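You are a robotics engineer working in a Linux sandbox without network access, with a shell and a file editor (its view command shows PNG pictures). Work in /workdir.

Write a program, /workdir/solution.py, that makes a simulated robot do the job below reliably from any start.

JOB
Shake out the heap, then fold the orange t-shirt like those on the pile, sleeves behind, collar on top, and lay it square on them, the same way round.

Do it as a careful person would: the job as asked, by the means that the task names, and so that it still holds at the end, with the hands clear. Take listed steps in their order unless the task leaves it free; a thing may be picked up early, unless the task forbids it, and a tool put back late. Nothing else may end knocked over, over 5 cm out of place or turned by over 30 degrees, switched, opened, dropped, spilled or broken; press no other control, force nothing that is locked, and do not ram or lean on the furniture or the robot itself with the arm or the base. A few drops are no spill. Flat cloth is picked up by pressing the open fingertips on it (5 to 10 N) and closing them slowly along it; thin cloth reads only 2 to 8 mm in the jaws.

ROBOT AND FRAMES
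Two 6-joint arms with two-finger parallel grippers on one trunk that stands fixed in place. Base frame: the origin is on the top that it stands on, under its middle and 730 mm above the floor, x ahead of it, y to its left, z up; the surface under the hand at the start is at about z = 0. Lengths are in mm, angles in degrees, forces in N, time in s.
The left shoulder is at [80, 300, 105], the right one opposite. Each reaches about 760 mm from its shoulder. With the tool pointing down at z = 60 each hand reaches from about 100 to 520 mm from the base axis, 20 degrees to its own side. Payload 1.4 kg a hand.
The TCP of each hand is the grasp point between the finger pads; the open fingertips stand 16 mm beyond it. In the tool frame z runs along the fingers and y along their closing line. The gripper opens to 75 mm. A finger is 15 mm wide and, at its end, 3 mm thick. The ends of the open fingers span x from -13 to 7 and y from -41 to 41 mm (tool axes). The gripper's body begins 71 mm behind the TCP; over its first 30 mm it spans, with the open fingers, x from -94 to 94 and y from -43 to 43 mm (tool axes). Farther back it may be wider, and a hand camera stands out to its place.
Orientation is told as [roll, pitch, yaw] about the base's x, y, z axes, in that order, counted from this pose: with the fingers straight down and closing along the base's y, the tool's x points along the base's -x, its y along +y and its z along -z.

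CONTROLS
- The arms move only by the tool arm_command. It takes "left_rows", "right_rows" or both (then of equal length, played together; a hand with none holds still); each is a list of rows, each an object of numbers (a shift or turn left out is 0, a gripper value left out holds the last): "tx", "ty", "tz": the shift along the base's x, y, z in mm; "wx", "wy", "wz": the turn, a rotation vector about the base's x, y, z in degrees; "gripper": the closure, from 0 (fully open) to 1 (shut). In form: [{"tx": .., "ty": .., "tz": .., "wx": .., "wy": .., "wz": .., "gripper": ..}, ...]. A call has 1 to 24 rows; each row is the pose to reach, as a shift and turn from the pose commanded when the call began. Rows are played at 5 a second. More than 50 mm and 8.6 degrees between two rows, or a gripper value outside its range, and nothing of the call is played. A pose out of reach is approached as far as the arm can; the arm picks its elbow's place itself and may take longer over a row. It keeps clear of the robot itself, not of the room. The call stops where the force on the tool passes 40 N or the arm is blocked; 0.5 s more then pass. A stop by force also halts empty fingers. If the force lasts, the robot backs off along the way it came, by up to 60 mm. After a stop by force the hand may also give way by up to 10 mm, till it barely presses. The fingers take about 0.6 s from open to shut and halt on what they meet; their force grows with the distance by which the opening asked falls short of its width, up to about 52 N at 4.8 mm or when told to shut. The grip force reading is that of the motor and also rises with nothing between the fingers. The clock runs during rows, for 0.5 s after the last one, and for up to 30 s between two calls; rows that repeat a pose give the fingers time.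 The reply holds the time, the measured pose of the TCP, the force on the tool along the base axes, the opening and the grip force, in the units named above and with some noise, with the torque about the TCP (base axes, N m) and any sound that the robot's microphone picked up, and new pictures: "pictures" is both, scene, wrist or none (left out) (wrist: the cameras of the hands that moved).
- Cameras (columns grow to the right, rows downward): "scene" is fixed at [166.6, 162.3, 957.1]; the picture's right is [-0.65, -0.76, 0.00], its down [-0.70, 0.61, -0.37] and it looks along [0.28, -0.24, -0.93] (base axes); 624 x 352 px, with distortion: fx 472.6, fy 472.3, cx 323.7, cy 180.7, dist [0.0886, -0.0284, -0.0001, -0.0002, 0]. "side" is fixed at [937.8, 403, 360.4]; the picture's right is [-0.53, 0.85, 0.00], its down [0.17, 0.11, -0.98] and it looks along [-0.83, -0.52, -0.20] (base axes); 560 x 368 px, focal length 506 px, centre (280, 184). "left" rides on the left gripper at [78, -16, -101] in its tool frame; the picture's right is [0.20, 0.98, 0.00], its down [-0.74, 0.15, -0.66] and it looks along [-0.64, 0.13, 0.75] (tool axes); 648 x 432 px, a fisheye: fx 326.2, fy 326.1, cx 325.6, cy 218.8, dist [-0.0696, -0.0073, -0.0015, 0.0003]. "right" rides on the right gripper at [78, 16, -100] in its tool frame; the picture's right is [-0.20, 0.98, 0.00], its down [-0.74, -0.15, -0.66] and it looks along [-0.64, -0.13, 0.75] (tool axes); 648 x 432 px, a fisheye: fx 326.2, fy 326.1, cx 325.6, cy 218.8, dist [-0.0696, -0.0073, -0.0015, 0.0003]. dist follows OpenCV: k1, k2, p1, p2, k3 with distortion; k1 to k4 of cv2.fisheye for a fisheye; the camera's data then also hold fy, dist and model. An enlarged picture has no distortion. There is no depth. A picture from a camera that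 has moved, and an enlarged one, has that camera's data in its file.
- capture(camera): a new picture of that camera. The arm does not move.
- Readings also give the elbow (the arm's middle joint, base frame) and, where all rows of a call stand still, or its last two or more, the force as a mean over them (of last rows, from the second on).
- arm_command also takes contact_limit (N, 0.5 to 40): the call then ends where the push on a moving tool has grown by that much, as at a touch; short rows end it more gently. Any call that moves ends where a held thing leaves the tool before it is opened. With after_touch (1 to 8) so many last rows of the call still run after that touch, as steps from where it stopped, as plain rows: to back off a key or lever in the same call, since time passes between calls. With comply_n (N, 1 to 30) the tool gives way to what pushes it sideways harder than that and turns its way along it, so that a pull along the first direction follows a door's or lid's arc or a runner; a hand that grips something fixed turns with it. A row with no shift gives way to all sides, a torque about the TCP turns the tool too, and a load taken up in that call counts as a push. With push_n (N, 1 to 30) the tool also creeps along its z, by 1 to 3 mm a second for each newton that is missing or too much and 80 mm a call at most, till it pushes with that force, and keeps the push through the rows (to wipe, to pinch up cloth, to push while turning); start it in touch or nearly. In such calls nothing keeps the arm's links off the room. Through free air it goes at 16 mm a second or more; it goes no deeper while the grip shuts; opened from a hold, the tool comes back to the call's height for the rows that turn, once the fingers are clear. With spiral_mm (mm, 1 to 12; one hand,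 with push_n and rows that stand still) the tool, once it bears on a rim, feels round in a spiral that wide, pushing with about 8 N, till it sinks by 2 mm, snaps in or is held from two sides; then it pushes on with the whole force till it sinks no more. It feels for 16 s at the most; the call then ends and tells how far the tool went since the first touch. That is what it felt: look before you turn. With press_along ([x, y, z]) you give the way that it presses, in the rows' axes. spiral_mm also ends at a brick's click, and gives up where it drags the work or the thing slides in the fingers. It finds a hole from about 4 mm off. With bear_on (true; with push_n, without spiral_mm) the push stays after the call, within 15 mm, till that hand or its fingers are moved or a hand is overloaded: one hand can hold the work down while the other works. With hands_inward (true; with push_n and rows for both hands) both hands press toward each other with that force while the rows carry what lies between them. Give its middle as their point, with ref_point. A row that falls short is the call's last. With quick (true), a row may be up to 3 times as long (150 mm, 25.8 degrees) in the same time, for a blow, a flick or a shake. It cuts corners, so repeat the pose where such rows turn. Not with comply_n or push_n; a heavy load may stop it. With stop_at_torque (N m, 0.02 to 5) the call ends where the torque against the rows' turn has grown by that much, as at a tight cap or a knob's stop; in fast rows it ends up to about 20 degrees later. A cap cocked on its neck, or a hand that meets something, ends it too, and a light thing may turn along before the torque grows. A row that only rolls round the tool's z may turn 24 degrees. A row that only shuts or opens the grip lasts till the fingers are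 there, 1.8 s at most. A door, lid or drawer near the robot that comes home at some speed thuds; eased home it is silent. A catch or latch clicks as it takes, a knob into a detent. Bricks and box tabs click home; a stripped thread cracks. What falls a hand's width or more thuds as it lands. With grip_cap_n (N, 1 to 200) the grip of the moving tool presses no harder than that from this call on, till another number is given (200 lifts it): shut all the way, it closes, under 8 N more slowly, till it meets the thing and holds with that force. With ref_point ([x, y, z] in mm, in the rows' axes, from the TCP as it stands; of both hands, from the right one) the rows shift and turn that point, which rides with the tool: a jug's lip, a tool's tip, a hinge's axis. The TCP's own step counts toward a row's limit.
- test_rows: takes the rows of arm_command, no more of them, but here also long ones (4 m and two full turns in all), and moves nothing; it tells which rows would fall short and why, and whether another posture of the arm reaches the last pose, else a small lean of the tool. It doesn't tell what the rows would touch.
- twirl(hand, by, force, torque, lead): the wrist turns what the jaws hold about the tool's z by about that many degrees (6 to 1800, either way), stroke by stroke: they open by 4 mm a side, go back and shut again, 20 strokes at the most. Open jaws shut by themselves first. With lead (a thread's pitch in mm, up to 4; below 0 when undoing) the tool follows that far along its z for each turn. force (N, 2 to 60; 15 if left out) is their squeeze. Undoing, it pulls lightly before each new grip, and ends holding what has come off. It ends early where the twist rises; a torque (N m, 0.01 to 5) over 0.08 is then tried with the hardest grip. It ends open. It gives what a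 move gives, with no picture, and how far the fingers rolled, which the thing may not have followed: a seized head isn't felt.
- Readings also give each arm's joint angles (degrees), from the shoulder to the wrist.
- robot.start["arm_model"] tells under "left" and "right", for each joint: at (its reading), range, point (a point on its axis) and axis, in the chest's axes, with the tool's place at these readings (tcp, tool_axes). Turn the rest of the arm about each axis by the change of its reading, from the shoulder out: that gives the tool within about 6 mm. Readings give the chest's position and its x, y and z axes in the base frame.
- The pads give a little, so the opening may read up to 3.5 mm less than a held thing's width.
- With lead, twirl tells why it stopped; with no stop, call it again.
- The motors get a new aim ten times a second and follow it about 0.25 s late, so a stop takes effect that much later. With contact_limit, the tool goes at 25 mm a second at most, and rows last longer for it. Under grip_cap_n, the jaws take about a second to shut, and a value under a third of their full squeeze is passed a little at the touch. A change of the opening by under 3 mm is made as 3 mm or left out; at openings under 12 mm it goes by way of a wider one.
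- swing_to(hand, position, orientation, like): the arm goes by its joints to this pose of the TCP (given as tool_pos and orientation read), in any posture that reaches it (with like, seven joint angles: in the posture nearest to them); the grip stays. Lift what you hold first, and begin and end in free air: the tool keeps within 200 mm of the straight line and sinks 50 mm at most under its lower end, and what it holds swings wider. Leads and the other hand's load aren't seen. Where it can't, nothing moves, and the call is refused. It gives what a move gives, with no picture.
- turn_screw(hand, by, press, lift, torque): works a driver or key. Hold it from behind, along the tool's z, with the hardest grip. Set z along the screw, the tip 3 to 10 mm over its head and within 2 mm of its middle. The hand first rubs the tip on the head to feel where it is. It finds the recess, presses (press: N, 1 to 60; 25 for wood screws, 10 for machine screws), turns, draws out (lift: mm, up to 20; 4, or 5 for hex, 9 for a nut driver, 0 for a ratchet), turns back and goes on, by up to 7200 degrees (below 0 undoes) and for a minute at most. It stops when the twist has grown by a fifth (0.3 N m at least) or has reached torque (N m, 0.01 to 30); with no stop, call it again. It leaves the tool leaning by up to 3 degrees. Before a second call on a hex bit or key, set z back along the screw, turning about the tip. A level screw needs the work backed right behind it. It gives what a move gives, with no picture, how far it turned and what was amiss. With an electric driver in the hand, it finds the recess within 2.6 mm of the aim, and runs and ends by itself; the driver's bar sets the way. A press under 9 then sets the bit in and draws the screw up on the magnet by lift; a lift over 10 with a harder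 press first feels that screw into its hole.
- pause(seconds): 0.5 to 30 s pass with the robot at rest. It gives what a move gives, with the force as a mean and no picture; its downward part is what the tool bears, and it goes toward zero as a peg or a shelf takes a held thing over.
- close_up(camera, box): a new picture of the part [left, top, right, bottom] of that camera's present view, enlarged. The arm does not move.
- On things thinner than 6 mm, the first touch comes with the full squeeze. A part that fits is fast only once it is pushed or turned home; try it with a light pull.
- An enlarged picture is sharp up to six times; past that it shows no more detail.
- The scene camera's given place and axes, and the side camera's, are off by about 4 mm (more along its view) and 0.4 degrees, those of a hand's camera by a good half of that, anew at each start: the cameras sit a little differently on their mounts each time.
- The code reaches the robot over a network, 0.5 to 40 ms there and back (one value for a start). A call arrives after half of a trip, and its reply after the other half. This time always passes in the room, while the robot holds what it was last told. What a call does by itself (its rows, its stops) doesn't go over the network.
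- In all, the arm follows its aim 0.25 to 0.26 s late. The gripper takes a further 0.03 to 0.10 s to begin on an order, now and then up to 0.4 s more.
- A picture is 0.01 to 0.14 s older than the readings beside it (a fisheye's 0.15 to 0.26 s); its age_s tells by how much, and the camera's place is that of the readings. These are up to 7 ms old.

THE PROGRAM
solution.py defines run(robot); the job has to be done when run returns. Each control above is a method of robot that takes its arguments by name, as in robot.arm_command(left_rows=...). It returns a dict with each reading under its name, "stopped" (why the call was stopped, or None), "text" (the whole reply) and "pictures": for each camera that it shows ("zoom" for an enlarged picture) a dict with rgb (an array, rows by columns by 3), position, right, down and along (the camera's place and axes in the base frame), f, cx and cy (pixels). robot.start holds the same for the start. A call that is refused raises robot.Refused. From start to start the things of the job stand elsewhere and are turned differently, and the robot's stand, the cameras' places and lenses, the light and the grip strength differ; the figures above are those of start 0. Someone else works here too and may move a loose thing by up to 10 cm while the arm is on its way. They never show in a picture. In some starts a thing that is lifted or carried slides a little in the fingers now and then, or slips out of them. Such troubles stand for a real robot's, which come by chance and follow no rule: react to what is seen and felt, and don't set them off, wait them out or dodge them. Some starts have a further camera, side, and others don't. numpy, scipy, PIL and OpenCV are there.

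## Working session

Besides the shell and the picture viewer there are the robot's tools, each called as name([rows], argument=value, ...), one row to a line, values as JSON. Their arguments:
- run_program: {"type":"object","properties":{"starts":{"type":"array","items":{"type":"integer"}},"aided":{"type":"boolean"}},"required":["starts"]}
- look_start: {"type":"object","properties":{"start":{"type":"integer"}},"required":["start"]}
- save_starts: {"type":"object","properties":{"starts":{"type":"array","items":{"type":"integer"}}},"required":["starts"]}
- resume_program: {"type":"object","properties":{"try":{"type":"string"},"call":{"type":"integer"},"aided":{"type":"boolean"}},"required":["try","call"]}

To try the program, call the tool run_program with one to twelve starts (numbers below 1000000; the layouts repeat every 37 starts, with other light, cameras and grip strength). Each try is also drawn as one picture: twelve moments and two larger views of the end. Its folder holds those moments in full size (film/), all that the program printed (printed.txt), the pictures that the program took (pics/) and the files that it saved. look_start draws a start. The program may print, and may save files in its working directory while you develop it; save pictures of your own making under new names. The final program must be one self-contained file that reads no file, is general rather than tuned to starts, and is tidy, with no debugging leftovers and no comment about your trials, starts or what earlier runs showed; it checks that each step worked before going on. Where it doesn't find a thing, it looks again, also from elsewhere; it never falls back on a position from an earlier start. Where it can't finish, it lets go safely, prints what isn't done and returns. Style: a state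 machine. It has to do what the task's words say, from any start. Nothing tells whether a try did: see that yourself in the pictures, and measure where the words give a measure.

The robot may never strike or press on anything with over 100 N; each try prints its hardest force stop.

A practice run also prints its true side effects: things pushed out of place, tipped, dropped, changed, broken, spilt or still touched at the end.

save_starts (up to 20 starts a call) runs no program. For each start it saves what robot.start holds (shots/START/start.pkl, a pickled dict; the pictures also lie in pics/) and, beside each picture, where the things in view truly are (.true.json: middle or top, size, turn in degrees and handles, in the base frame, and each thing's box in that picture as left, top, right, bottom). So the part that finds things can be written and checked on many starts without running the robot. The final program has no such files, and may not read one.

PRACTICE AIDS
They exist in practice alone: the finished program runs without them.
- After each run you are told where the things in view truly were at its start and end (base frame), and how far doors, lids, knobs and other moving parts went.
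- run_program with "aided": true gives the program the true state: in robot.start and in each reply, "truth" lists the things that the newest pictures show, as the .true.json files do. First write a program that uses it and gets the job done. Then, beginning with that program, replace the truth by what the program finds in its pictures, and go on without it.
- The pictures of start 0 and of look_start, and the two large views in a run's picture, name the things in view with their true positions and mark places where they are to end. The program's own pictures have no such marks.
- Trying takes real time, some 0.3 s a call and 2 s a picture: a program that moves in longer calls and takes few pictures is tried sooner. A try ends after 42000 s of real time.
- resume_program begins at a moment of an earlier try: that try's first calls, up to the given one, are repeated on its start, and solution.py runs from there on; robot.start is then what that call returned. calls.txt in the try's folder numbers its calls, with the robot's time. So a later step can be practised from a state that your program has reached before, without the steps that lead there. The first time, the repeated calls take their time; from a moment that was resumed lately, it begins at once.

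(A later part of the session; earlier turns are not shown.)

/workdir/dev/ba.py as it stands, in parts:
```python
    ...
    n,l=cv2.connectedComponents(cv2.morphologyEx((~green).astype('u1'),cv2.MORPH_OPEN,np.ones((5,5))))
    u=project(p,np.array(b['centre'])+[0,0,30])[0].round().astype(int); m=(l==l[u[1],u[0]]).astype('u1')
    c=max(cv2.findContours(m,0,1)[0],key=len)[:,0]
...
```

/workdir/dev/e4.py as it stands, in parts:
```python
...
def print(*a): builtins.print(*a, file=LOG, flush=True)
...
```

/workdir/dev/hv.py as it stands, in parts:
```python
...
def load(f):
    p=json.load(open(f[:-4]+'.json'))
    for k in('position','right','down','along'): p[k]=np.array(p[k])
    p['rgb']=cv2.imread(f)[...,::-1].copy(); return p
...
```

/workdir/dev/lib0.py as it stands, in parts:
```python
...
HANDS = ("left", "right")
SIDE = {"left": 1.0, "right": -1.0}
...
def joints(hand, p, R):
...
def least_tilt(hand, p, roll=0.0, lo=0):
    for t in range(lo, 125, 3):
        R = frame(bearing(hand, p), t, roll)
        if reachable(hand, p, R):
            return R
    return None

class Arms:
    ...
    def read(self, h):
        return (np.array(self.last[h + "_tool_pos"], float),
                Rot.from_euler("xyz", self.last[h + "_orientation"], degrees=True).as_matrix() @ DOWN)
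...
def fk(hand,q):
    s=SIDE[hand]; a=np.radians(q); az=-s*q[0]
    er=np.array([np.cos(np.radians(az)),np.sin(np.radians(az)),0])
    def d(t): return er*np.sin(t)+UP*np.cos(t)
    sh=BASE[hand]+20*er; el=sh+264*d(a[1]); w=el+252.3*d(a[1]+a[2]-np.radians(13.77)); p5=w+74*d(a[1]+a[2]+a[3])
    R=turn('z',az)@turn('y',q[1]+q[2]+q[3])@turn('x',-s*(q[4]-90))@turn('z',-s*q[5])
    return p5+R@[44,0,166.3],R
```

```bash
cd /workdir; sed -i 's/.round().astype(int); m=(l==/.round().astype(int).clip(0,[g.shape[1]-1,g.shape[0]-1]); m=(l==/' dev/ba.py; export OMP_NUM_THREADS=1 OPENBLAS_NUM_THREADS=1; (python3 dev/ba.py 8; python3 dev/ba.py 16) & python3 dev/ba.py 31 v; python3 dev/ba.py 28; wait
```

```text
med 0.5543782991639643 0.295060896496522
scene [-5.2  0.   9.9  0.2  0.1 -0.1] [3.1 3.2 2.7 0.2 0.2 0.2]
med 0.5548006221006576 0.25804760294812706
l [ 0. 25. 76. 80. 90.  0.] dtcp [0. 0. 0.] rot(tool) [0. 0. 0.] dq [0. 0. 0. 0. 0. 0.] sd 15.0
r [ 0. 26. 74. 82. 90.  0.] dtcp [  0.1  14.  -87.8] rot(tool) [-28.   -5.6  18.2] dq [-11.8  -2.9  29.  -31.  -27.8   8. ] sd 14.2
scene [-2.6 -1.   6.2  0.2  0.1 -0.3] [2.  1.8 2.4 0.1 0.1 0.1]
l [  73.   15.   81.   65.  139. -109.] dtcp [-3.2 -2.2  5. ] rot(tool) [0.4 1.3 1.6] dq [ 0.8  0.5 -1.1  1.4  1.6 -0.5] sd 1.2
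l [  58.  -35.   78.   75.  136. -108.] dtcp [-8.6  4.8  5.2] rot(tool) [-0.6  1.   1.2] dq [ 6.2  0.  -1.8  4.   6.2  2.5] sd 1.0
l [  12.  -22.  104.   47.  111. -101.] dtcp [-3.3 -1.2  3.5] rot(tool) [0.2 0.8 1.4] dq [ 1.  -0.3 -0.4  0.9  1.6 -0.7] sd 0.7
l [-13. -29.  77.  75. 101. -92.] dtcp [-8.   1.5  3.5] rot(tool) [0.1 0.6 1. ] dq [-1.  -0.5 -1.   1.4 -0.3 -1.6] sd 0.9
l [-14. -30.  88.  77. 106. -82.] dtcp [-7.4  1.5  6.5] rot(tool) [-0.1  0.6  1.2] dq [-0.9 -0.3 -1.6  1.7 -0.  -1.8] sd 0.8
l [ 16.  -8.  76.  81. 139. -56.] dtcp [-4.6  0.6  8.2] rot(tool) [-0.7  0.7  1.2] dq [ 0.6  0.  -1.5  1.9  1.3 -0.6] sd 0.8
l [ 11. -10.  77.  71.  54.  49.] dtcp [-3.  -1.6  0.9] rot(tool) [-1.2 -0.4  1. ] dq [ 1.3  0.2 -1.4  1.3  1.9 -0.3] sd 0.8
l [ -0. -28.  74.  82.  72.  73.] dtcp [-5.4  1.   1.5] rot(tool) [-0.4 -0.6  1.2] dq [ 0.7  0.  -1.4  1.5  1.2 -0.8] sd 0.9
l [-19.   8.  60.  74.  61.  77.] dtcp [-1.1 -1.   1.3] rot(tool) [-0.6 -0.7  1. ] dq [ 0.5  0.6 -1.9  1.6  1.1 -0.8] sd 0.8
l [ 26. -32.  89.  49.  92.  83.] dtcp [-2.9  1.2  0.7] rot(tool) [-0.4 -0.7  1.2] dq [ 1.2  0.  -1.   1.3  1.9 -0.9] sd 0.9
l [42.  2. 61. 70. 95. 84.] dtcp [-2.6 -1.1 -0.1] rot(tool) [-0.6 -1.1  1.4] dq [ 1.3  0.7 -1.5  1.4  2.1 -0.5] sd 0.8
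l [ 9. -9. 83. 61. 87. 92.] dtcp [-2.5  0.1  1.9] rot(tool) [-0.3 -1.   1.4] dq [ 0.8  0.2 -1.2  1.3  1.6 -0.9] sd 0.7
l [ 31. -27.  83.  59. 105.  95.] dtcp [-3.7  2.   2.6] rot(tool) [-0.1 -0.7  1.3] dq [ 1.   0.2 -1.5  1.5  1.6 -0.9] sd 0.9
l [  5. -23.  61.  82.  94.  97.] dtcp [-8.5  1.6  4.6] rot(tool) [ 0.4 -0.5  1.2] dq [ 0.6  0.1 -2.4  2.   1.1 -1. ] sd 0.9
l [ 16.  -8.  75.  82. 139. -56.] dtcp [-4.8  0.8  7.2] rot(tool) [-0.7  0.7  1. ] dq [ 0.6 -0.1 -1.1  1.6  1.3 -0.5] sd 0.8
l [  11.  -23.  105.   46.  110. -101.] dtcp [-3.1 -0.7  3.1] rot(tool) [0.2 0.8 1.3] dq [ 0.8 -0.3 -0.3  0.8  1.5 -0.8] sd 0.7
r [  28.  -11.   86.   26.   62. -107.] dtcp [  5.5  -6.8 -12.6] rot(tool) [-2.8 -0.9  0.5] dq [-1.9  0.9 -0.9  3.6 -1.9 -1.6] sd 1.0
r [  30.   11.   35.   63.   71. -101.] dtcp [ 3.5 -9.1 -5.5] rot(tool) [-2.9 -0.7  0.1] dq [ -2.1   6.3 -12.9  10.1  -2.   -1.8] sd 1.1
r [ 37.  -8.  91.  45.  79. -96.] dtcp [  1.8 -10.6  -9.5] rot(tool) [-3.2 -0.4 -0. ] dq [-2.   0.9 -1.1  3.8 -1.6 -2. ] sd 0.8
r [ 55. -28.  68.  55.  94. -96.] dtcp [-1.9 -2.5 -9.1] rot(tool) [-3.1 -0.7 -1.9] dq [-0.7  0.4 -1.3  4.1 -1.  -1.8] sd 1.3
r [ -4. -36.  87.  79.  60. -92.] dtcp [-7.6 -7.3 -4.7] rot(tool) [-1.8 -0.8  0.9] dq [-8.2  1.4 -2.   6.5 -6.7 -7. ] sd 1.2
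r [ 18. -11.  74.  41.  80. -86.] dtcp [ 0.9 -9.9 -8.2] rot(tool) [-3.2 -0.1 -0.3] dq [-2.6  1.1 -2.2  4.5 -2.8 -1.7] sd 1.1
r [ 21. -23.  97.  50.  90. -74.] dtcp [-4.6 -9.5 -8.7] rot(tool) [-3.   0.5 -0.6] dq [-2.4  0.1 -0.3  3.3 -2.3 -2. ] sd 1.0
r [-10. -18.  69.  80.  70. -69.] dtcp [-8.8 -6.  -5.7] rot(tool) [-2.5  0.   0.9] dq [-4.   0.8 -1.4  4.2 -3.7 -3. ] sd 1.2
r [-10.  10.  78.  53.  52. -62.] dtcp [ -5.5 -11.6  -6.2] rot(tool) [-1.9  0.2  1.9] dq [-2.3  1.6 -1.7  3.9 -2.1 -1.9] sd 1.3
r [ 44.   6.  77.  78.  63. -53.] dtcp [ -0.4 -14.8  -2.4] rot(tool) [-2.2  1.5  1.3] dq [-2.   0.7 -0.9  4.2 -0.7 -2.3] sd 0.8
r [ 37. -36.  92.  76. 120. -31.] dtcp [-8.8 -8.2 -5.8] rot(tool) [-1.7  1.5 -2.1] dq [-1.8 -1.   0.2  2.6 -2.  -2.2] sd 1.2
r [ 21. -27. 113.  63.  65. -17.] dtcp [-8.8 -9.4 -1.9] rot(tool) [-1.3  2.2  0.8] dq [-2.3  0.2 -0.5  4.  -1.6 -2.6] sd 1.1
r [ 58. -22. 100.  75. 139. -15.] dtcp [ -4.5 -10.9  -3.9] rot(tool) [-1.1  2.4 -2.9] dq [-0.9 -0.3  0.4  2.9 -0.8 -1.2] sd 1.0
r [41. -6. 73. 80. 75. 19.] dtcp [-7.7 -8.  -3.3] rot(tool) [0.7 3.  0.2] dq [-0.3  0.5 -0.9  3.6 -0.5 -1. ] sd 1.0
r [ 18. -10.  73.  41.  79. -86.] dtcp [ 0.7 -7.8 -7.3] rot(tool) [-3.1 -0.3 -0.3] dq [-2.2  1.3 -2.6  4.6 -2.6 -1.6] sd 1.1
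r [ 37.  -9.  92.  44.  80. -95.] dtcp [  2.  -11.4  -9.3] rot(tool) [-3.2 -0.4  0. ] dq [-2.2  0.8 -1.1  3.8 -1.8 -2. ] sd 0.8
med 0.5274522956828107 0.2747350175239101
scene [-1.2 -2.4 11.5  0.3  0.1 -0.2] [3.1 3.1 2.7 0.2 0.2 0.2]
med 0.5174957490075284 0.2824396859668576
scene [-1.1  2.6 10.3  0.   0.4  0.5] [2.3 1.8 2.7 0.1 0.1 0.1]
```

```bash
cd /workdir; cat > dev/ba2.py <<'E'
import sys,pickle; sys.path.insert(0,'dev')
from lib0 import *
from scipy.optimize import least_squares
np.set_printoptions(precision=1,suppress=True,linewidth=200)
for s in (8,16,28,31):
  rows=pickle.load(open(f'dev/ba{s}.pkl','rb'))
  for h in HANDS:
    rs=[r for r in rows if r[0]==h]; dirs=np.sign(np.diff([r[1] for r in rs],axis=0)); dirs[0]=np.sign(rs[1][1]-[-60,-20,75,80,90,0]); rs=rs[1:]
    def model(x,q,dr):
        g2=np.sin(np.radians(q[1]));g3=np.sin(np.radians(q[1]+q[2]-14));g4=np.sin(np.radians(q[1]+q[2]+q[3]))
        p,R=fk(h,q+x[:6]+x[12:18]*dr+np.array([0,x[18]*(g2+0.6*g3+0.15*g4),x[19]*(g3+0.25*g4),x[20]*g4,0,0]))
        return p+x[6:9]+R@x[9:12],R
    def res(x,use):
        o=[]
        for r,dr in zip(rs,dirs):
            p,R=model(x*use,r[1],dr); c=R@[78,0,-100]+p-(r[5]@[78,0,-100]+r[4])
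            o.append(np.r_[c/2,Rot.from_matrix(R@r[5].T).as_rotvec(degrees=True)/0.2])
        return np.r_[np.ravel(o),x/np.r_[[3]*6,[10]*3,[3]*3,[1]*9]]
    for name,use in (('off',[1]*6+[0]*3+[1]*3+[0]*9),('+T',[1]*12+[0]*9),('+bl',[1]*6+[0]*3+[1]*9+[0]*3),('+sag',[1]*6+[0]*3+[1]*3+[0]*6+[1]*3),('all',[1]*21)):
        r=least_squares(res,np.zeros(21),args=(np.array(use),),loss='soft_l1'); e=r.fun[:-21].reshape(-1,6)
        x=r.x*use; g=[]
        for p in ([250,0,16],[400,SIDE[h]*300,16],[450,0,16]):
            R=least_tilt(h,np.array(p,float),0,9); g.append(model(x*np.r_[[1]*9,0,0,0,[1]*9],joints(h,p,R),0)[0]-p)
        print(s,h[0],name,'pos %.1f rot %.2f'%(np.sqrt((e[:,:3]**2).mean())*2,np.sqrt((e[:,3:]**2).mean())*.2),r.x[np.array(use)>0],*(g if name in('off','all') else []))
E
python3 dev/ba2.py
```

```text
8 l off pos 3.0 rot 0.35 [-0.5  1.8 -1.8  3.3 -0.8 -1.5 -2.9 -2.5  2.1] [-1.5  6.4 -2.4] [-6.  2. -2.] [-5.7  8.6 -6.1]
8 l +T pos 2.1 rot 0.31 [ 0.   0.5 -0.1  2.8 -0.3 -1.1  8.6  2.5  2.5 -0.5 -2.5 -0.5]
8 l +bl pos 3.1 rot 0.32 [-0.5  1.7 -1.8  3.2 -0.8 -1.3 -2.9 -2.4  2.1 -0.1  0.1 -0.1 -0.2  0.  -0.3]
8 l +sag pos 2.8 rot 0.29 [-0.4  1.4 -3.1  3.1 -0.7 -1.4 -3.7 -2.2  3.1  0.8  1.2  0.4]
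8 l all pos 1.4 rot 0.22 [ 0.  -0.  -0.8  2.  -0.4 -1.1  8.2  2.4  4.1 -0.6 -2.8  0.2  0.1 -0.  -0.2 -0.2  0.2 -0.1  0.8  1.2  0.7] [ 1.2 12.7 -1.2] [-4.1  2.  -0.7] [-2.2  9.7 -6.4]
8 r off pos 3.7 rot 0.23 [-1.   1.4 -1.2  2.4 -1.2  1.3  1.3 -1.6 -3.9] [-1.5 -5.8 -2.8] [-5.6 -1.5 -2.5] [-3.8 -8.2 -5.8]
8 r +T pos 3.3 rot 0.23 [-0.8  0.8 -0.3  2.  -1.   1.4  1.4 -2.9  3.3  0.2 -1.4 -1.6]
8 r +bl pos 3.5 rot 0.20 [-0.9  1.4 -1.2  2.4 -1.1  1.4  1.7 -1.6 -4.3 -0.2  0.1  0.1 -0.  -0.  -0. ]
8 r +sag pos 3.8 rot 0.21 [-1.   1.4 -1.4  2.1 -1.2  1.3  1.3 -1.6 -4.   0.1  0.2  0.5]
8 r all pos 3.0 rot 0.19 [-0.5  0.8 -0.3  1.9 -0.9  1.6  1.8 -3.9  3.1  0.4 -1.5 -1.7 -0.1  0.2  0.2  0.  -0.  -0.1  0.1 -0.1  0.3] [-2.6 -9.7 -0.2] [-5.4 -3.2  0.1] [-4.3 -9.5 -2.9]
16 l off pos 1.5 rot 0.24 [ 0.2  0.8 -0.9  0.9  0.8  5.2  4.7 -2.1 -6. ] [-2.5 -1.7 -1.1] [ 0.2 -3.  -0.9] [-3.4 -1.9 -2.8]
16 l +T pos 1.4 rot 0.24 [ 0.3  0.7 -0.3  0.4  0.9  5.3 -3.6  1.5  4.6  3.8 -1.5 -2.1]
16 l +bl pos 1.5 rot 0.22 [ 0.2  0.8 -0.9  0.9  0.8  5.2  4.7 -2.1 -6.1  0.   0.  -0.   0.   0.1 -0.2]
16 l +sag pos 1.4 rot 0.22 [ 0.2  0.6 -1.   0.3  0.8  5.1  4.8 -2.2 -5.9  0.7  0.1  0.9]
16 l all pos 1.3 rot 0.20 [ 0.2  0.2  0.1 -0.5  0.8  5.2 -3.1  1.2  5.9  3.8 -1.6 -2.4  0.  -0.1 -0.1  0.   0.1 -0.2  0.9  0.2  0.9] [-6.6  1.  -1.7] [-4.7 -1.8 -1.1] [-6.9 -0.5 -8.1]
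16 r off pos 3.0 rot 0.23 [ 0.   0.4 -0.1  1.6  2.1  2.3  3.2  1.1 -2.5] [-0.1 -7.8 -1.5] [-6.6 -4.1 -1.4] [-3.  -7.4 -2.5]
16 r +T pos 1.8 rot 0.22 [ 0.3  0.7 -1.   2.2  2.2  2.4  4.1 -6.1 -3.1 -2.5  1.5 -2.5]
16 r +bl pos 2.8 rot 0.21 [-0.   0.4 -0.1  1.6  2.1  2.2  3.   1.1 -2.5  0.   0.1 -0.1 -0.1  0.1  0.1]
16 r +sag pos 2.9 rot 0.21 [ 0.   0.2  0.1  1.4  2.1  2.3  3.   0.9 -2.5  0.5 -0.2  0.2]
16 r all pos 1.7 rot 0.17 [ 0.3  0.1 -0.3  1.5  2.2  2.3  5.2 -5.2 -1.6 -2.5  1.5 -3.2  0.  -0.  -0.1 -0.   0.1  0.1  0.5  0.2  0.4] [  4.3 -12.5  -4.1] [-1.4 -8.5 -3.7] [  0.9 -11.8  -7.6]
28 l off pos 2.0 rot 0.49 [-0.   0.6 -0.4  0.6 -0.8  2.   0.2  2.4 -3.8] [-3.8 -0.9 -1.6] [-1.2 -3.7 -1.5] [-3.8 -1.6 -2.9]
28 l +T pos 2.0 rot 0.49 [ 0.   1.1 -1.3  1.  -0.8  2.  -4.1  1.9  0.4 -1.5  2.2 -0.5]
28 l +bl pos 1.9 rot 0.46 [-0.   0.6 -0.5  0.7 -0.7  2.   0.1  2.2 -3.8 -0.1  0.1  0.2  0.   0.2 -0.1]
28 l +sag pos 1.9 rot 0.40 [ 0.1 -0.  -0.2  1.2 -0.7  2.  -0.5  2.2 -2.4  1.6 -0.5 -0.4]
28 l all pos 1.8 rot 0.34 [ 0.3 -0.  -0.6  1.  -0.5  2.3 -3.1  2.7  2.9 -2.2  2.1  0.4 -0.1 -0.3 -0.  -0.1  0.2 -0.1  2.4 -0.  -0.5] [-9.6  3.5 -8.1] [-6.9 -2.3 -6.8] [-12.7   2.8 -23.3]
28 r off pos 4.0 rot 0.33 [-0.4  2.6 -1.2  4.2  0.8 -0.3  3.5 -0.3 -2.2] [ -3.8 -15.5  -9.1] [-15.   -4.9  -8.4] [-10.2 -15.5 -15. ]
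28 r +T pos 2.0 rot 0.29 [ 0.2  1.2 -1.4  5.7  1.3  0.2 11.9 -3.7 -3.8  0.5  1.7 -0.8]
28 r +bl pos 4.0 rot 0.30 [-0.6  2.5 -1.3  4.4  0.7 -0.3  3.  -0.4 -1.4 -0.1  0.1  0.  -0.2 -0.  -0.1]
28 r +sag pos 4.2 rot 0.27 [-0.4  2.3 -2.2  3.9  0.8 -0.3  3.8 -0.7 -1.5  0.6  0.9  0.7]
28 r all pos 1.9 rot 0.20 [ 0.2  1.  -2.9  5.6  1.2  0.1 12.3 -3.8 -4.2  0.4  1.9 -0.5 -0.1  0.   0.1 -0.  -0.   0.1  0.3  1.4  0.3] [  5.2 -19.3  -4. ] [-4.4 -6.1 -3.6] [ -2.8 -17.7  -8.4]
31 l off pos 1.9 rot 0.20 [ 0.7  0.  -0.9  1.1  1.3 -0.8  0.7 -0.7 -1.1] [ 0.6 -0.2  3.6] [0.6 0.5 3.6] [-1.6 -0.2  3.8]
31 l +T pos 1.5 rot 0.20 [ 0.6  0.9 -2.5  1.7  1.3 -0.8 -3.9  0.3 -2.4  0.1 -1.1  0.8]
31 l +bl pos 1.8 rot 0.18 [ 0.6  0.  -0.8  1.   1.3 -0.8  0.7 -0.8 -1.4 -0.1  0.1  0.1 -0.1 -0.  -0. ]
31 l +sag pos 1.4 rot 0.17 [ 0.6 -0.2 -1.4  0.6  1.3 -0.9  0.8 -0.8 -1.3  0.6  0.6  0.5]
31 l all pos 1.1 rot 0.15 [ 0.6  0.1 -1.6  0.6  1.3 -0.9 -3.4  0.1  0.9  0.2 -0.9  0.5 -0.1 -0.1 -0.   0.  -0.  -0.   0.9  0.5  0.5] [-1.7 -1.1 -0.2] [-1.3  1.1  0.3] [-4.5  0.3 -5.9]
31 r off pos 1.8 rot 0.29 [-0.9  0.8 -0.5  2.9 -1.  -1.2  4.6 -1.  -3.8] [ -2.7 -10.8  -1.7] [-10.5  -3.3  -1.5] [ -5.7 -11.6  -3.4]
31 r +T pos 1.8 rot 0.29 [-0.9  0.8 -0.5  2.8 -1.  -1.1 -0.5 -2.2  1.2  3.5 -0.3 -2.5]
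31 r +bl pos 1.8 rot 0.29 [-1.   0.7 -0.5  2.9 -1.1 -1.2  4.2 -1.1 -3.4 -0.1  0.1  0.1 -0.  -0.  -0. ]
31 r +sag pos 1.8 rot 0.27 [-1.   0.5 -1.1  2.7 -1.1 -1.2  4.3 -0.9 -3.4  0.5  0.6  0.3]
31 r all pos 1.8 rot 0.25 [-0.8  0.4 -1.1  2.4 -1.  -1.2 -0.1 -2.1  1.8  3.2 -0.3 -2.3 -0.1  0.  -0.   0.1 -0.   0.   0.5  0.9  0.4] [ -3.2 -12.8  -2.1] [-10.6  -5.   -1.7] [ -6.2 -13.3  -6.4]
```

```bash
cd /workdir; mkdir -p dev/src; cat > dev/src/a_kin.py <<'E'
"""Shake out a heaped t-shirt, fold it like those on the pile and lay it on them."""
import itertools
from dataclasses import dataclass, replace

import cv2
import numpy as np
from scipy import ndimage
from scipy.spatial.transform import Rotation

# Lengths are in mm and angles in degrees throughout.

# ---------------------------------------------------------------- geometry

UP = np.array([0.0, 0.0, 1.0])


def norm(v):
    return np.linalg.norm(v, axis=-1)


def unit(v):
    return v / (norm(v)[..., None] + 1e-9)


def heading(deg):
    return np.stack([np.cos(np.radians(deg)), np.sin(np.radians(deg))], -1)


def angle(v):
    return np.degrees(np.arctan2(v[..., 1], v[..., 0]))


def wrap(deg, period=360.0):
    return (deg + period / 2) % period - period / 2


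def left_of(v):
    return np.stack([-v[..., 1], v[..., 0]], -1)


def at_height(xy, z):
    xy = np.asarray(xy, float)[..., :2]
    return np.concatenate([xy, np.broadcast_to(np.asarray(z, float)[..., None], xy[..., :1].shape)], -1)


def turn(axis, deg):
    """Rotation matrices about the x (0), y (1) or z (2) axis."""
    a = np.radians(deg)
    i, j = (axis + 1) % 3, (axis + 2) % 3
    m = np.zeros(np.shape(a) + (3, 3))
    m[..., axis, axis] = 1.0
    m[..., i, i] = m[..., j, j] = np.cos(a)
    m[..., j, i], m[..., i, j] = np.sin(a), -np.sin(a)
    return m


# ---------------------------------------------------------------- arm model

HANDS = ("left", "right")
OTHER = {"left": "right", "right": "left"}
FINGERS_DOWN = np.diag([-1.0, 1.0, -1.0])
UPPER_ARM, FOREARM, WRIST, ELBOW_SET = 264.0, 252.3, 74.0, 13.77
TOOL = np.array([44.0, 0.0, 166.3])
JOINT_LOW = np.array([-144.0, -60.0, 30.0, -84.0, 12.0, -114.0])
JOINT_HIGH = np.array([168.0, 108.0, 160.0, 85.0, 168.0, 114.0])
# The arm as balls: foot, shoulder, upper arm, elbow, forearm, wrist, gripper, camera, fingers.
BALL_RADII = np.array([52, 50, 42, 42, 42, 52, 48, 42, 42, 48, 42, 42, 42, 44, 44, 18, 22, 32, 16], float)
TOOL_BALLS = np.array([[-44, 0, -125], [-50, 25, -88], [-50, -25, -88], [35, 0, -112], [80, 0, -104],
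                       [-15, 0, -42], [0, 0, 0]], float)


class Arm:
    """Kinematics of one arm. Joint values are always motor readings; poses are where the tool really is."""

    def __init__(self, hand, errors=None):
        self.side = 1.0 if hand == "left" else -1.0
        self.sags = errors is not None
        errors = np.zeros(15) if errors is None else errors
        self.offsets, shift, self.camera_shift, self.camera_turn = np.split(errors, [6, 9, 12])
        self.base = np.array([60.0, 300.0 * self.side, 105.0]) + shift

    def deviation(self, q):
        """What the joints stand off their readings: fixed offsets and the sag under the links' weight."""
        d = np.zeros(q.shape) + self.offsets
        if self.sags:
            levers = np.sin(np.radians(np.cumsum(q[..., 1:4], -1) - [0.0, ELBOW_SET, 0.0]))
            d[..., 1:4] += levers @ np.array([[0.6, 0.0, 0.0], [0.36, 0.6, 0.0], [0.09, 0.15, 0.5]])
        return d

    def chain(self, q):
        q = np.asarray(q, float)
        j1, j2, j3, j4, j5, j6 = np.moveaxis(q + self.deviation(q), -1, 0)
        yaw = turn(2, -self.side * j1)
        upper, fore, hand = (yaw @ turn(1, a) for a in (j2, j2 + j3 - ELBOW_SET, j2 + j3 + j4))
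        shoulder = self.base + 20.0 * yaw[..., 0]
        elbow = shoulder + UPPER_ARM * upper[..., 2]
        wrist = elbow + FOREARM * fore[..., 2]
        cross = wrist + WRIST * hand[..., 2]
        axes = hand @ turn(0, -self.side * (j5 - 90.0)) @ turn(2, -self.side * j6)
        return shoulder, elbow, wrist, cross, fore, hand, axes

    def pose(self, q):
        _, _, _, cross, _, _, axes = self.chain(q)
        return cross + axes @ TOOL, axes

    def balls(self, q):
        shoulder, elbow, wrist, cross, fore, hand, axes = self.chain(q)
        knob = elbow - 58.0 * fore[..., 0]
        links = [np.broadcast_to(self.base - 55.0 * UP, shoulder.shape)]
        links += [shoulder + (elbow - shoulder) * s for s in (0, 0.25, 0.5, 0.75, 1)]
        links += [knob + (wrist - knob) * s for s in (0, 1 / 3, 2 / 3, 1)] + [cross, cross - 55.0 * hand[..., 0]]
        return np.stack(links + [cross + axes @ (TOOL + ball) for ball in TOOL_BALLS], -2)

    def joints(self, p, axes):
        """Readings that put the tool at this pose; NaN where it is out of reach."""
        d = p - axes @ TOOL - self.base
        out = at_height(heading(angle(d)), 0.0)
        x, z = axes[..., 0], axes[..., 2]
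        pitch = np.arctan2((z * out).sum(-1), z[..., 2]) % (2 * np.pi)
        r = norm(d[..., :2]) - 20.0 - WRIST * np.sin(pitch)
        h = d[..., 2] - WRIST * np.cos(pitch)
        bend = np.arccos(np.clip((r * r + h * h - UPPER_ARM ** 2 - FOREARM ** 2) / (2 * UPPER_ARM * FOREARM), -1, 1))
        j2 = np.arctan2(r, h) - np.arctan2(FOREARM * np.sin(bend), UPPER_ARM + FOREARM * np.cos(bend))
        j3 = bend + np.radians(ELBOW_SET)
        j5 = np.pi / 2 + self.side * np.arcsin(np.clip(np.cross(out, z)[..., 2], -1, 1))
        unrolled = out * np.cos(pitch)[..., None] - UP * np.sin(pitch)[..., None]
        j6 = -self.side * np.arctan2((np.cross(unrolled, x) * z).sum(-1), (unrolled * x).sum(-1))
        real = np.degrees(np.stack([-self.side * np.radians(angle(d)), j2, j3, pitch - j2 - j3, j5, j6], -1))
        q = real - self.deviation(real - self.offsets)
        return np.where(((q > JOINT_LOW) & (q < JOINT_HIGH)).all(-1, keepdims=True), q, np.nan)

    def bearing(self, p):
        return angle(np.asarray(p)[..., :2] - self.base[:2])

    def posture(self, p, roll, lean, tilt=0.0):
        """Joints for the tool at p, turned from the arm's bearing by roll, leant about the line in which the
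        fingers close, and then tilted away from the shoulder."""
        axes = turn(2, self.bearing(p)) @ turn(1, -tilt) @ turn(2, roll) @ turn(1, -lean) @ FINGERS_DOWN
        return self.joints(p, axes)

    def own_gap(self, balls):
        """Least distance of the hand from its own foot and upper arm, and of the arm from the robot's mast."""
        own = ball_gap(balls[..., 10:, :], BALL_RADII[10:], balls[..., :5, :], BALL_RADII[:5])
        mast = norm(balls[..., :2] - [-10.0, 0.0]) - BALL_RADII - np.where(balls[..., 2] < 160, 50.0, 28.0)
        return np.minimum(own, mast.min(-1))


def ball_gap(a, a_radii, b, b_radii):
    return (norm(a[..., :, None, :] - b[..., None, :, :]) - a_radii[:, None] - b_radii).min((-1, -2))


def arms_gap(a, b):
    return ball_gap(a, BALL_RADII, b, BALL_RADII)


NOMINAL = {hand: Arm(hand) for hand in HANDS}


def read_pose(reply, hand):
    axes = Rotation.from_euler("xyz", reply[hand + "_orientation"], degrees=True).as_matrix() @ FINGERS_DOWN
    return np.array(reply[hand + "_tool_pos"], float), axes


def read_joints(reply, hand):
    return np.delete(np.array(reply[hand + "_joint angles"], float), 2)


E
cat > dev/src/b_cam.py <<'E'
# ---------------------------------------------------------------- hand cameras

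class Camera:
    """The fisheye on one hand: its lens, its seat on the tool and the part of the picture that the hand leaves free."""

    def __init__(self, reply, hand):
        picture = reply["pictures"][hand]
        p, axes = read_pose(reply, hand)
        self.seat = axes.T @ (np.asarray(picture["position"]) - p)
        self.axes = Rotation.from_matrix(axes.T @ np.stack([picture[k] for k in ("right", "down", "along")], 1))
        self.focal = np.array([picture["f"], picture["fy"]])
        self.centre = np.array([picture["cx"], picture["cy"]]) - 0.5
        self.lens = np.r_[np.asarray(picture["dist"])[::-1], 1.0]

    def place(self, arm, q):
        p, axes = arm.pose(q)
        seated = Rotation.from_rotvec(arm.camera_turn, degrees=True) * self.axes
        return p + axes @ (self.seat + arm.camera_shift), axes @ seated.as_matrix()

    def pixels(self, local):
        across = np.hypot(local[..., 0], local[..., 1]) + 1e-6
        theta = np.minimum(np.arctan2(across, local[..., 2]), 1.4)
        scale = theta * np.polyval(self.lens.astype(local.dtype), theta * theta) / across
        return local[..., :2] * scale[..., None] * self.focal.astype(local.dtype) + self.centre.astype(local.dtype)

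    def rays(self, pixels):
        flat = (pixels - self.centre) / self.focal
        theta = bent = norm(flat)
        for _ in range(8):
            theta = bent / np.polyval(self.lens, theta * theta)
        return at_height(unit(flat) * np.sin(theta)[..., None], np.cos(theta))

    def margin(self, pixels):
        """How many pixels inside the picture and clear of the shut fingers these lie."""
        u, v = np.abs(pixels[..., 0] - self.centre[0]), pixels[..., 1]
        return np.minimum.reduce([v - 2, 318 - np.hypot(u, v - self.centre[1]), 0.62 * (150 + 1.25 * u - v), 320 - v])


@dataclass
class View:
    """One picture of a hand camera and the joints of both arms when it was taken."""
    hand: str
    rgb: np.ndarray
    joints: dict


# ---------------------------------------------------------------- self-calibration

# Expected size of: six joint offsets, the shift of the arm's foot, the camera's shift and its turn.
ERROR_SIZES = np.array([0.7, 0.8, 1.0, 2.5, 2.0, 2.5, 6, 6, 4, 2, 2, 2, 0.25, 0.25, 0.25])
FLOOR_Z = -730.0


def matched_rays(views, cameras):
    """Features seen in two views: the views' numbers and the rays to them in each camera's axes."""
    sift, matcher, found = cv2.SIFT_create(1500, contrastThreshold=0.02), cv2.BFMatcher(), []
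    for view in views:
        camera = cameras[view.hand]
        free = camera.margin(np.moveaxis(np.indices(view.rgb.shape[:2])[::-1], 0, -1)) > 3
        keys, descriptors = sift.detectAndCompute(cv2.cvtColor(view.rgb, cv2.COLOR_RGB2GRAY), free.astype(np.uint8))
        found.append((camera.rays(np.array([key.pt for key in keys]).reshape(-1, 2) - 0.25), descriptors))
    numbers, rays = [], []
    for i, j in itertools.combinations(range(len(views)), 2):
        if min(len(found[i][0]), len(found[j][0])) < 20:
            continue
        pairs = matcher.knnMatch(found[i][1], found[j][1], k=2)
        good = sorted((a for a, b in pairs if a.distance < 0.72 * b.distance), key=lambda match: match.distance)
        if len(good) < 20:
            continue
        a, b = found[i][0][[m.queryIdx for m in good]], found[j][0][[m.trainIdx for m in good]]
        _, agree = cv2.findEssentialMat(a[:, :2] / a[:, 2:], b[:, :2] / b[:, 2:], np.eye(3), cv2.RANSAC, 0.999, 0.005)
        keep = np.flatnonzero(agree)[:80] if agree is not None else []
        if len(keep) >= 18:
            numbers += [(i, j)] * len(keep)
            rays += list(zip(a[keep], b[keep]))
    return np.array(numbers, int).reshape(-1, 2), np.array(rays).reshape(-1, 2, 3)


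def calibrate(views, cameras):
    """Arm models under which the rays to the same features of the room meet, and how many do meet."""
    numbers, rays = matched_rays(views, cameras)

    def models(x):
        return {hand: Arm(hand, part * ERROR_SIZES) for hand, part in zip(HANDS, x.reshape(2, -1))}

    def misses(x):
        """In pixels: by how much two rays pass each other, and how far apart they strike the floor."""
        arms = models(x)
        places = [cameras[v.hand].place(arms[v.hand], v.joints[v.hand]) for v in views]
        origins, axes = (np.array(part)[numbers] for part in zip(*places))
        world = np.einsum("nkij,nkj->nki", axes, rays)
        normals = np.cross((origins[:, 0] - origins[:, 1])[:, None], world)
        passing = (normals[:, 0] * world[:, 1]).sum(-1) / np.sqrt((normals ** 2).sum((1, 2)) + 25.0)
        reach = (FLOOR_Z - origins[:, 0, 2]) / np.minimum(world[:, 0, 2], -0.05)
        on_floor = unit(origins[:, 0] + world[:, 0] * reach[:, None] - origins[:, 1])
        apart = (np.cross(on_floor, world[:, 1]) * unit(normals[:, 1])).sum(-1) / np.sqrt(2.0)
        return np.r_[passing, apart] * cameras["left"].focal[0]

    x, count = np.zeros(2 * len(ERROR_SIZES)), len(numbers)
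    for tolerance in (20, 12, 8, 5, 3, 2, 1.5, 1.0, 1.0, 0.7, 0.7, 0.7):
        miss = misses(x)
        slopes = np.stack([(misses(x + 1e-3 * step) - miss) / 1e-3 for step in np.eye(len(x))], 1)
        weights = 1.0 / (1.0 + (miss / tolerance) ** 2) ** 2
        weights[count:] *= 0.5 * (tolerance <= 1.5)
        x -= np.linalg.solve(slopes.T @ (slopes * weights[:, None]) + np.eye(len(x)), slopes.T @ (miss * weights) + x)
    return models(x), int((np.abs(misses(x)[:count]) < 1.0).sum())


E
cat > dev/surv.py <<'E'
import sys,pickle
exec(open('dev/src/a_kin.py').read()+open('dev/src/b_cam.py').read())
np.set_printoptions(precision=1,suppress=True,linewidth=200)
d=pickle.load(open('shots/0/start.pkl','rb'))
for h in HANDS:
    q=read_joints(d,h); print(NOMINAL[h].pose(q)[0],read_pose(d,h)[0],NOMINAL[h].joints(*read_pose(d,h)),q)
    A=Arm(h,ERROR_SIZES*np.random.randn(15)); q=np.array([20,10,60,50,70,100.]); print(A.joints(*A.pose(q)))
arm=NOMINAL['left']; cam=Camera(d,'left'); rng=np.random.default_rng(0)
Q=rng.uniform([-110,-45,35,-30,30,-110],[100,70,140,83,150,110],(40000,6)).round()
B=arm.balls(Q); o,ax=cam.place(arm,Q)
ok=((B[:,5:,2]-BALL_RADII[5:]).min(1)>150)&(arm.own_gap(B)>25)&((B[...,1]-BALL_RADII).min(1)>25)&(ax[:,2,2]<-0.3)&(norm(B[...,:2]-[150,300]).max(1)<480)&(B[...,0].min(1)>-150)&(B[...,1].max(1)<640)
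Q,B,o,ax=Q[ok],B[ok],o[ok],ax[ok]; print(len(Q))
G=np.array([[x,y,0.] for x in range(-320,730,50) for y in range(-25,750,50)]); G=G[norm(G[:,:2]-[60,300])>90]
def qual(G):
    D=G[None]-o[:,None]; dist=norm(D); vis=cam.margin(cam.pixels(np.einsum('npi,nij->npj',D,ax)))>15
    for k in range(11):
        c=B[:,k]-o; t=np.clip(np.einsum('npi,ni->np',D,c)/dist**2,0,1); vis&=norm(D*t[...,None]-c[:,None])>BALL_RADII[k]+10
    return vis*np.minimum(1,(3.0/(dist**2/o[:,2:]/326)))
Ql=np.maximum(qual(G),qual(G*[1,-1,1]))
# information on the error model from camera poses
def camj(Q,tcp=False):
    J=[]
    f=(lambda A:A.pose(Q)) if tcp else (lambda A:cam.place(A,Q))
    p0,a0=f(Arm('left',np.zeros(15)))
    for e in np.eye(15):
        p,a=f(Arm('left',e*ERROR_SIZES*0.01)); J.append(np.c_[(p-p0)/(1 if tcp else 3),Rotation.from_matrix(a@a0.transpose(0,2,1)).as_rotvec(degrees=True)/0.2]*100)
    return np.stack(J,-1)
J=camj(Q); I=np.einsum('nki,nkj->nij',J,J)*np.where(ax[:,0,2]>0.15,1,0.2)[:,None,None]
W=np.array([arm.posture(np.array(p,float),0,l) for p,l in (([250,0,16],5),([400,300,16],5),([450,-50,16],22),([200,-250,16],30))]); JW=camj(W,True)[:,:3].reshape(-1,15)
def score(S,v=False):
    C=np.linalg.inv(np.eye(15)+I[S].sum(0)); e=np.sqrt(np.trace(JW@C@JW.T)/4); c=Ql[S].max(0)
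    if v: print(e,c.mean(),(c==0).mean())
    return c.mean()-0.08*e-0.5*(c==0).mean()
S=list(rng.choice(len(Q),10)); b=score(S)
for it in range(150000):
    T=list(S); T[rng.integers(10)]=rng.integers(len(Q)); s=score(T)
    if s>b: S,b=T,s
score(S,True)
P=np.vstack([[0,25,75,80,90,0],Q[S]]); Dm=np.abs(P[:,None]-P).max(-1); best=None
for it in range(200000):
    t=np.r_[0,1+rng.permutation(10)]; c=Dm[t[:-1],t[1:]].sum()
    if best is None or c<best[0]: best=(c,t)
for i in best[1][1:]: k=S[i-1]; print(Q[k].astype(int).tolist(),o[k],ax[k,:,2],B[k,-1])
E
python3 dev/surv.py
```

```text
[397.  296.8 118.3] [396.5 297.2 117.8] [ 0.3 25.1 75.7 80.1 89.8  0.3] [ 0.4 25.1 75.5 80.1 89.8  0.4]
[ 20.  10.  60.  50.  70. 100.]
[ 392.8 -296.7  123.7] [ 392.6 -296.4  123.5] [ 0.5 25.7 73.7 82.9 89.8  0.5] [ 0.4 25.7 73.7 82.8 89.8  0.5]
[ 20.  10.  60.  50.  70. 100.]
1682
2.324692779798123 0.9997222903139342 0.0
[91, -26, 126, 80, 146, -99] [181.  138.4 350. ] [ 0.3 -0.  -1. ] [219.3 134.3 227.9]
[38, 4, 114, 0, 143, -93] [368.5 220.  290.7] [ 0.8 -0.4 -0.4] [478.6 175.1 243.1]
[6, 0, 91, 76, 139, -106] [361.8 399.  404.1] [ 0.2  0.1 -1. ] [386.2 419.8 280.2]
[8, 23, 35, 67, 77, -109] [519.1 339.3 454.1] [ 0.3 -0.9 -0.4] [563.9 232.3 399.8]
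[-104, -1, 55, 80, 97, -88] [-126.5  515.5  460.3] [ 0.4  0.8 -0.5] [-85.6 619.7 398.1]
[-29, 43, 44, 55, 30, 35] [450.3 403.3 287.1] [ 0.9  0.  -0.3] [570.2 403.7 242.1]
[14, 9, 101, 76, 46, 50] [264.5 124.6 296.1] [ 0.2 -0.2 -1. ] [284.5 100.  172. ]
[-82, -39, 80, 79, 130, 104] [127.7 455.8 474.2] [-0.9  0.2 -0.3] [ 10.6 481.4 429.3]
[25, 3, 85, 45, 133, 104] [455.2  72.9 333.2] [ 0.3  0.9 -0.3] [501.  185.1 291.7]
[92, -34, 95, 66, 68, 101] [-78.6 150.6 471.1] [ 0.3 -0.6 -0.8] [-50.4  71.8 374.3]
```

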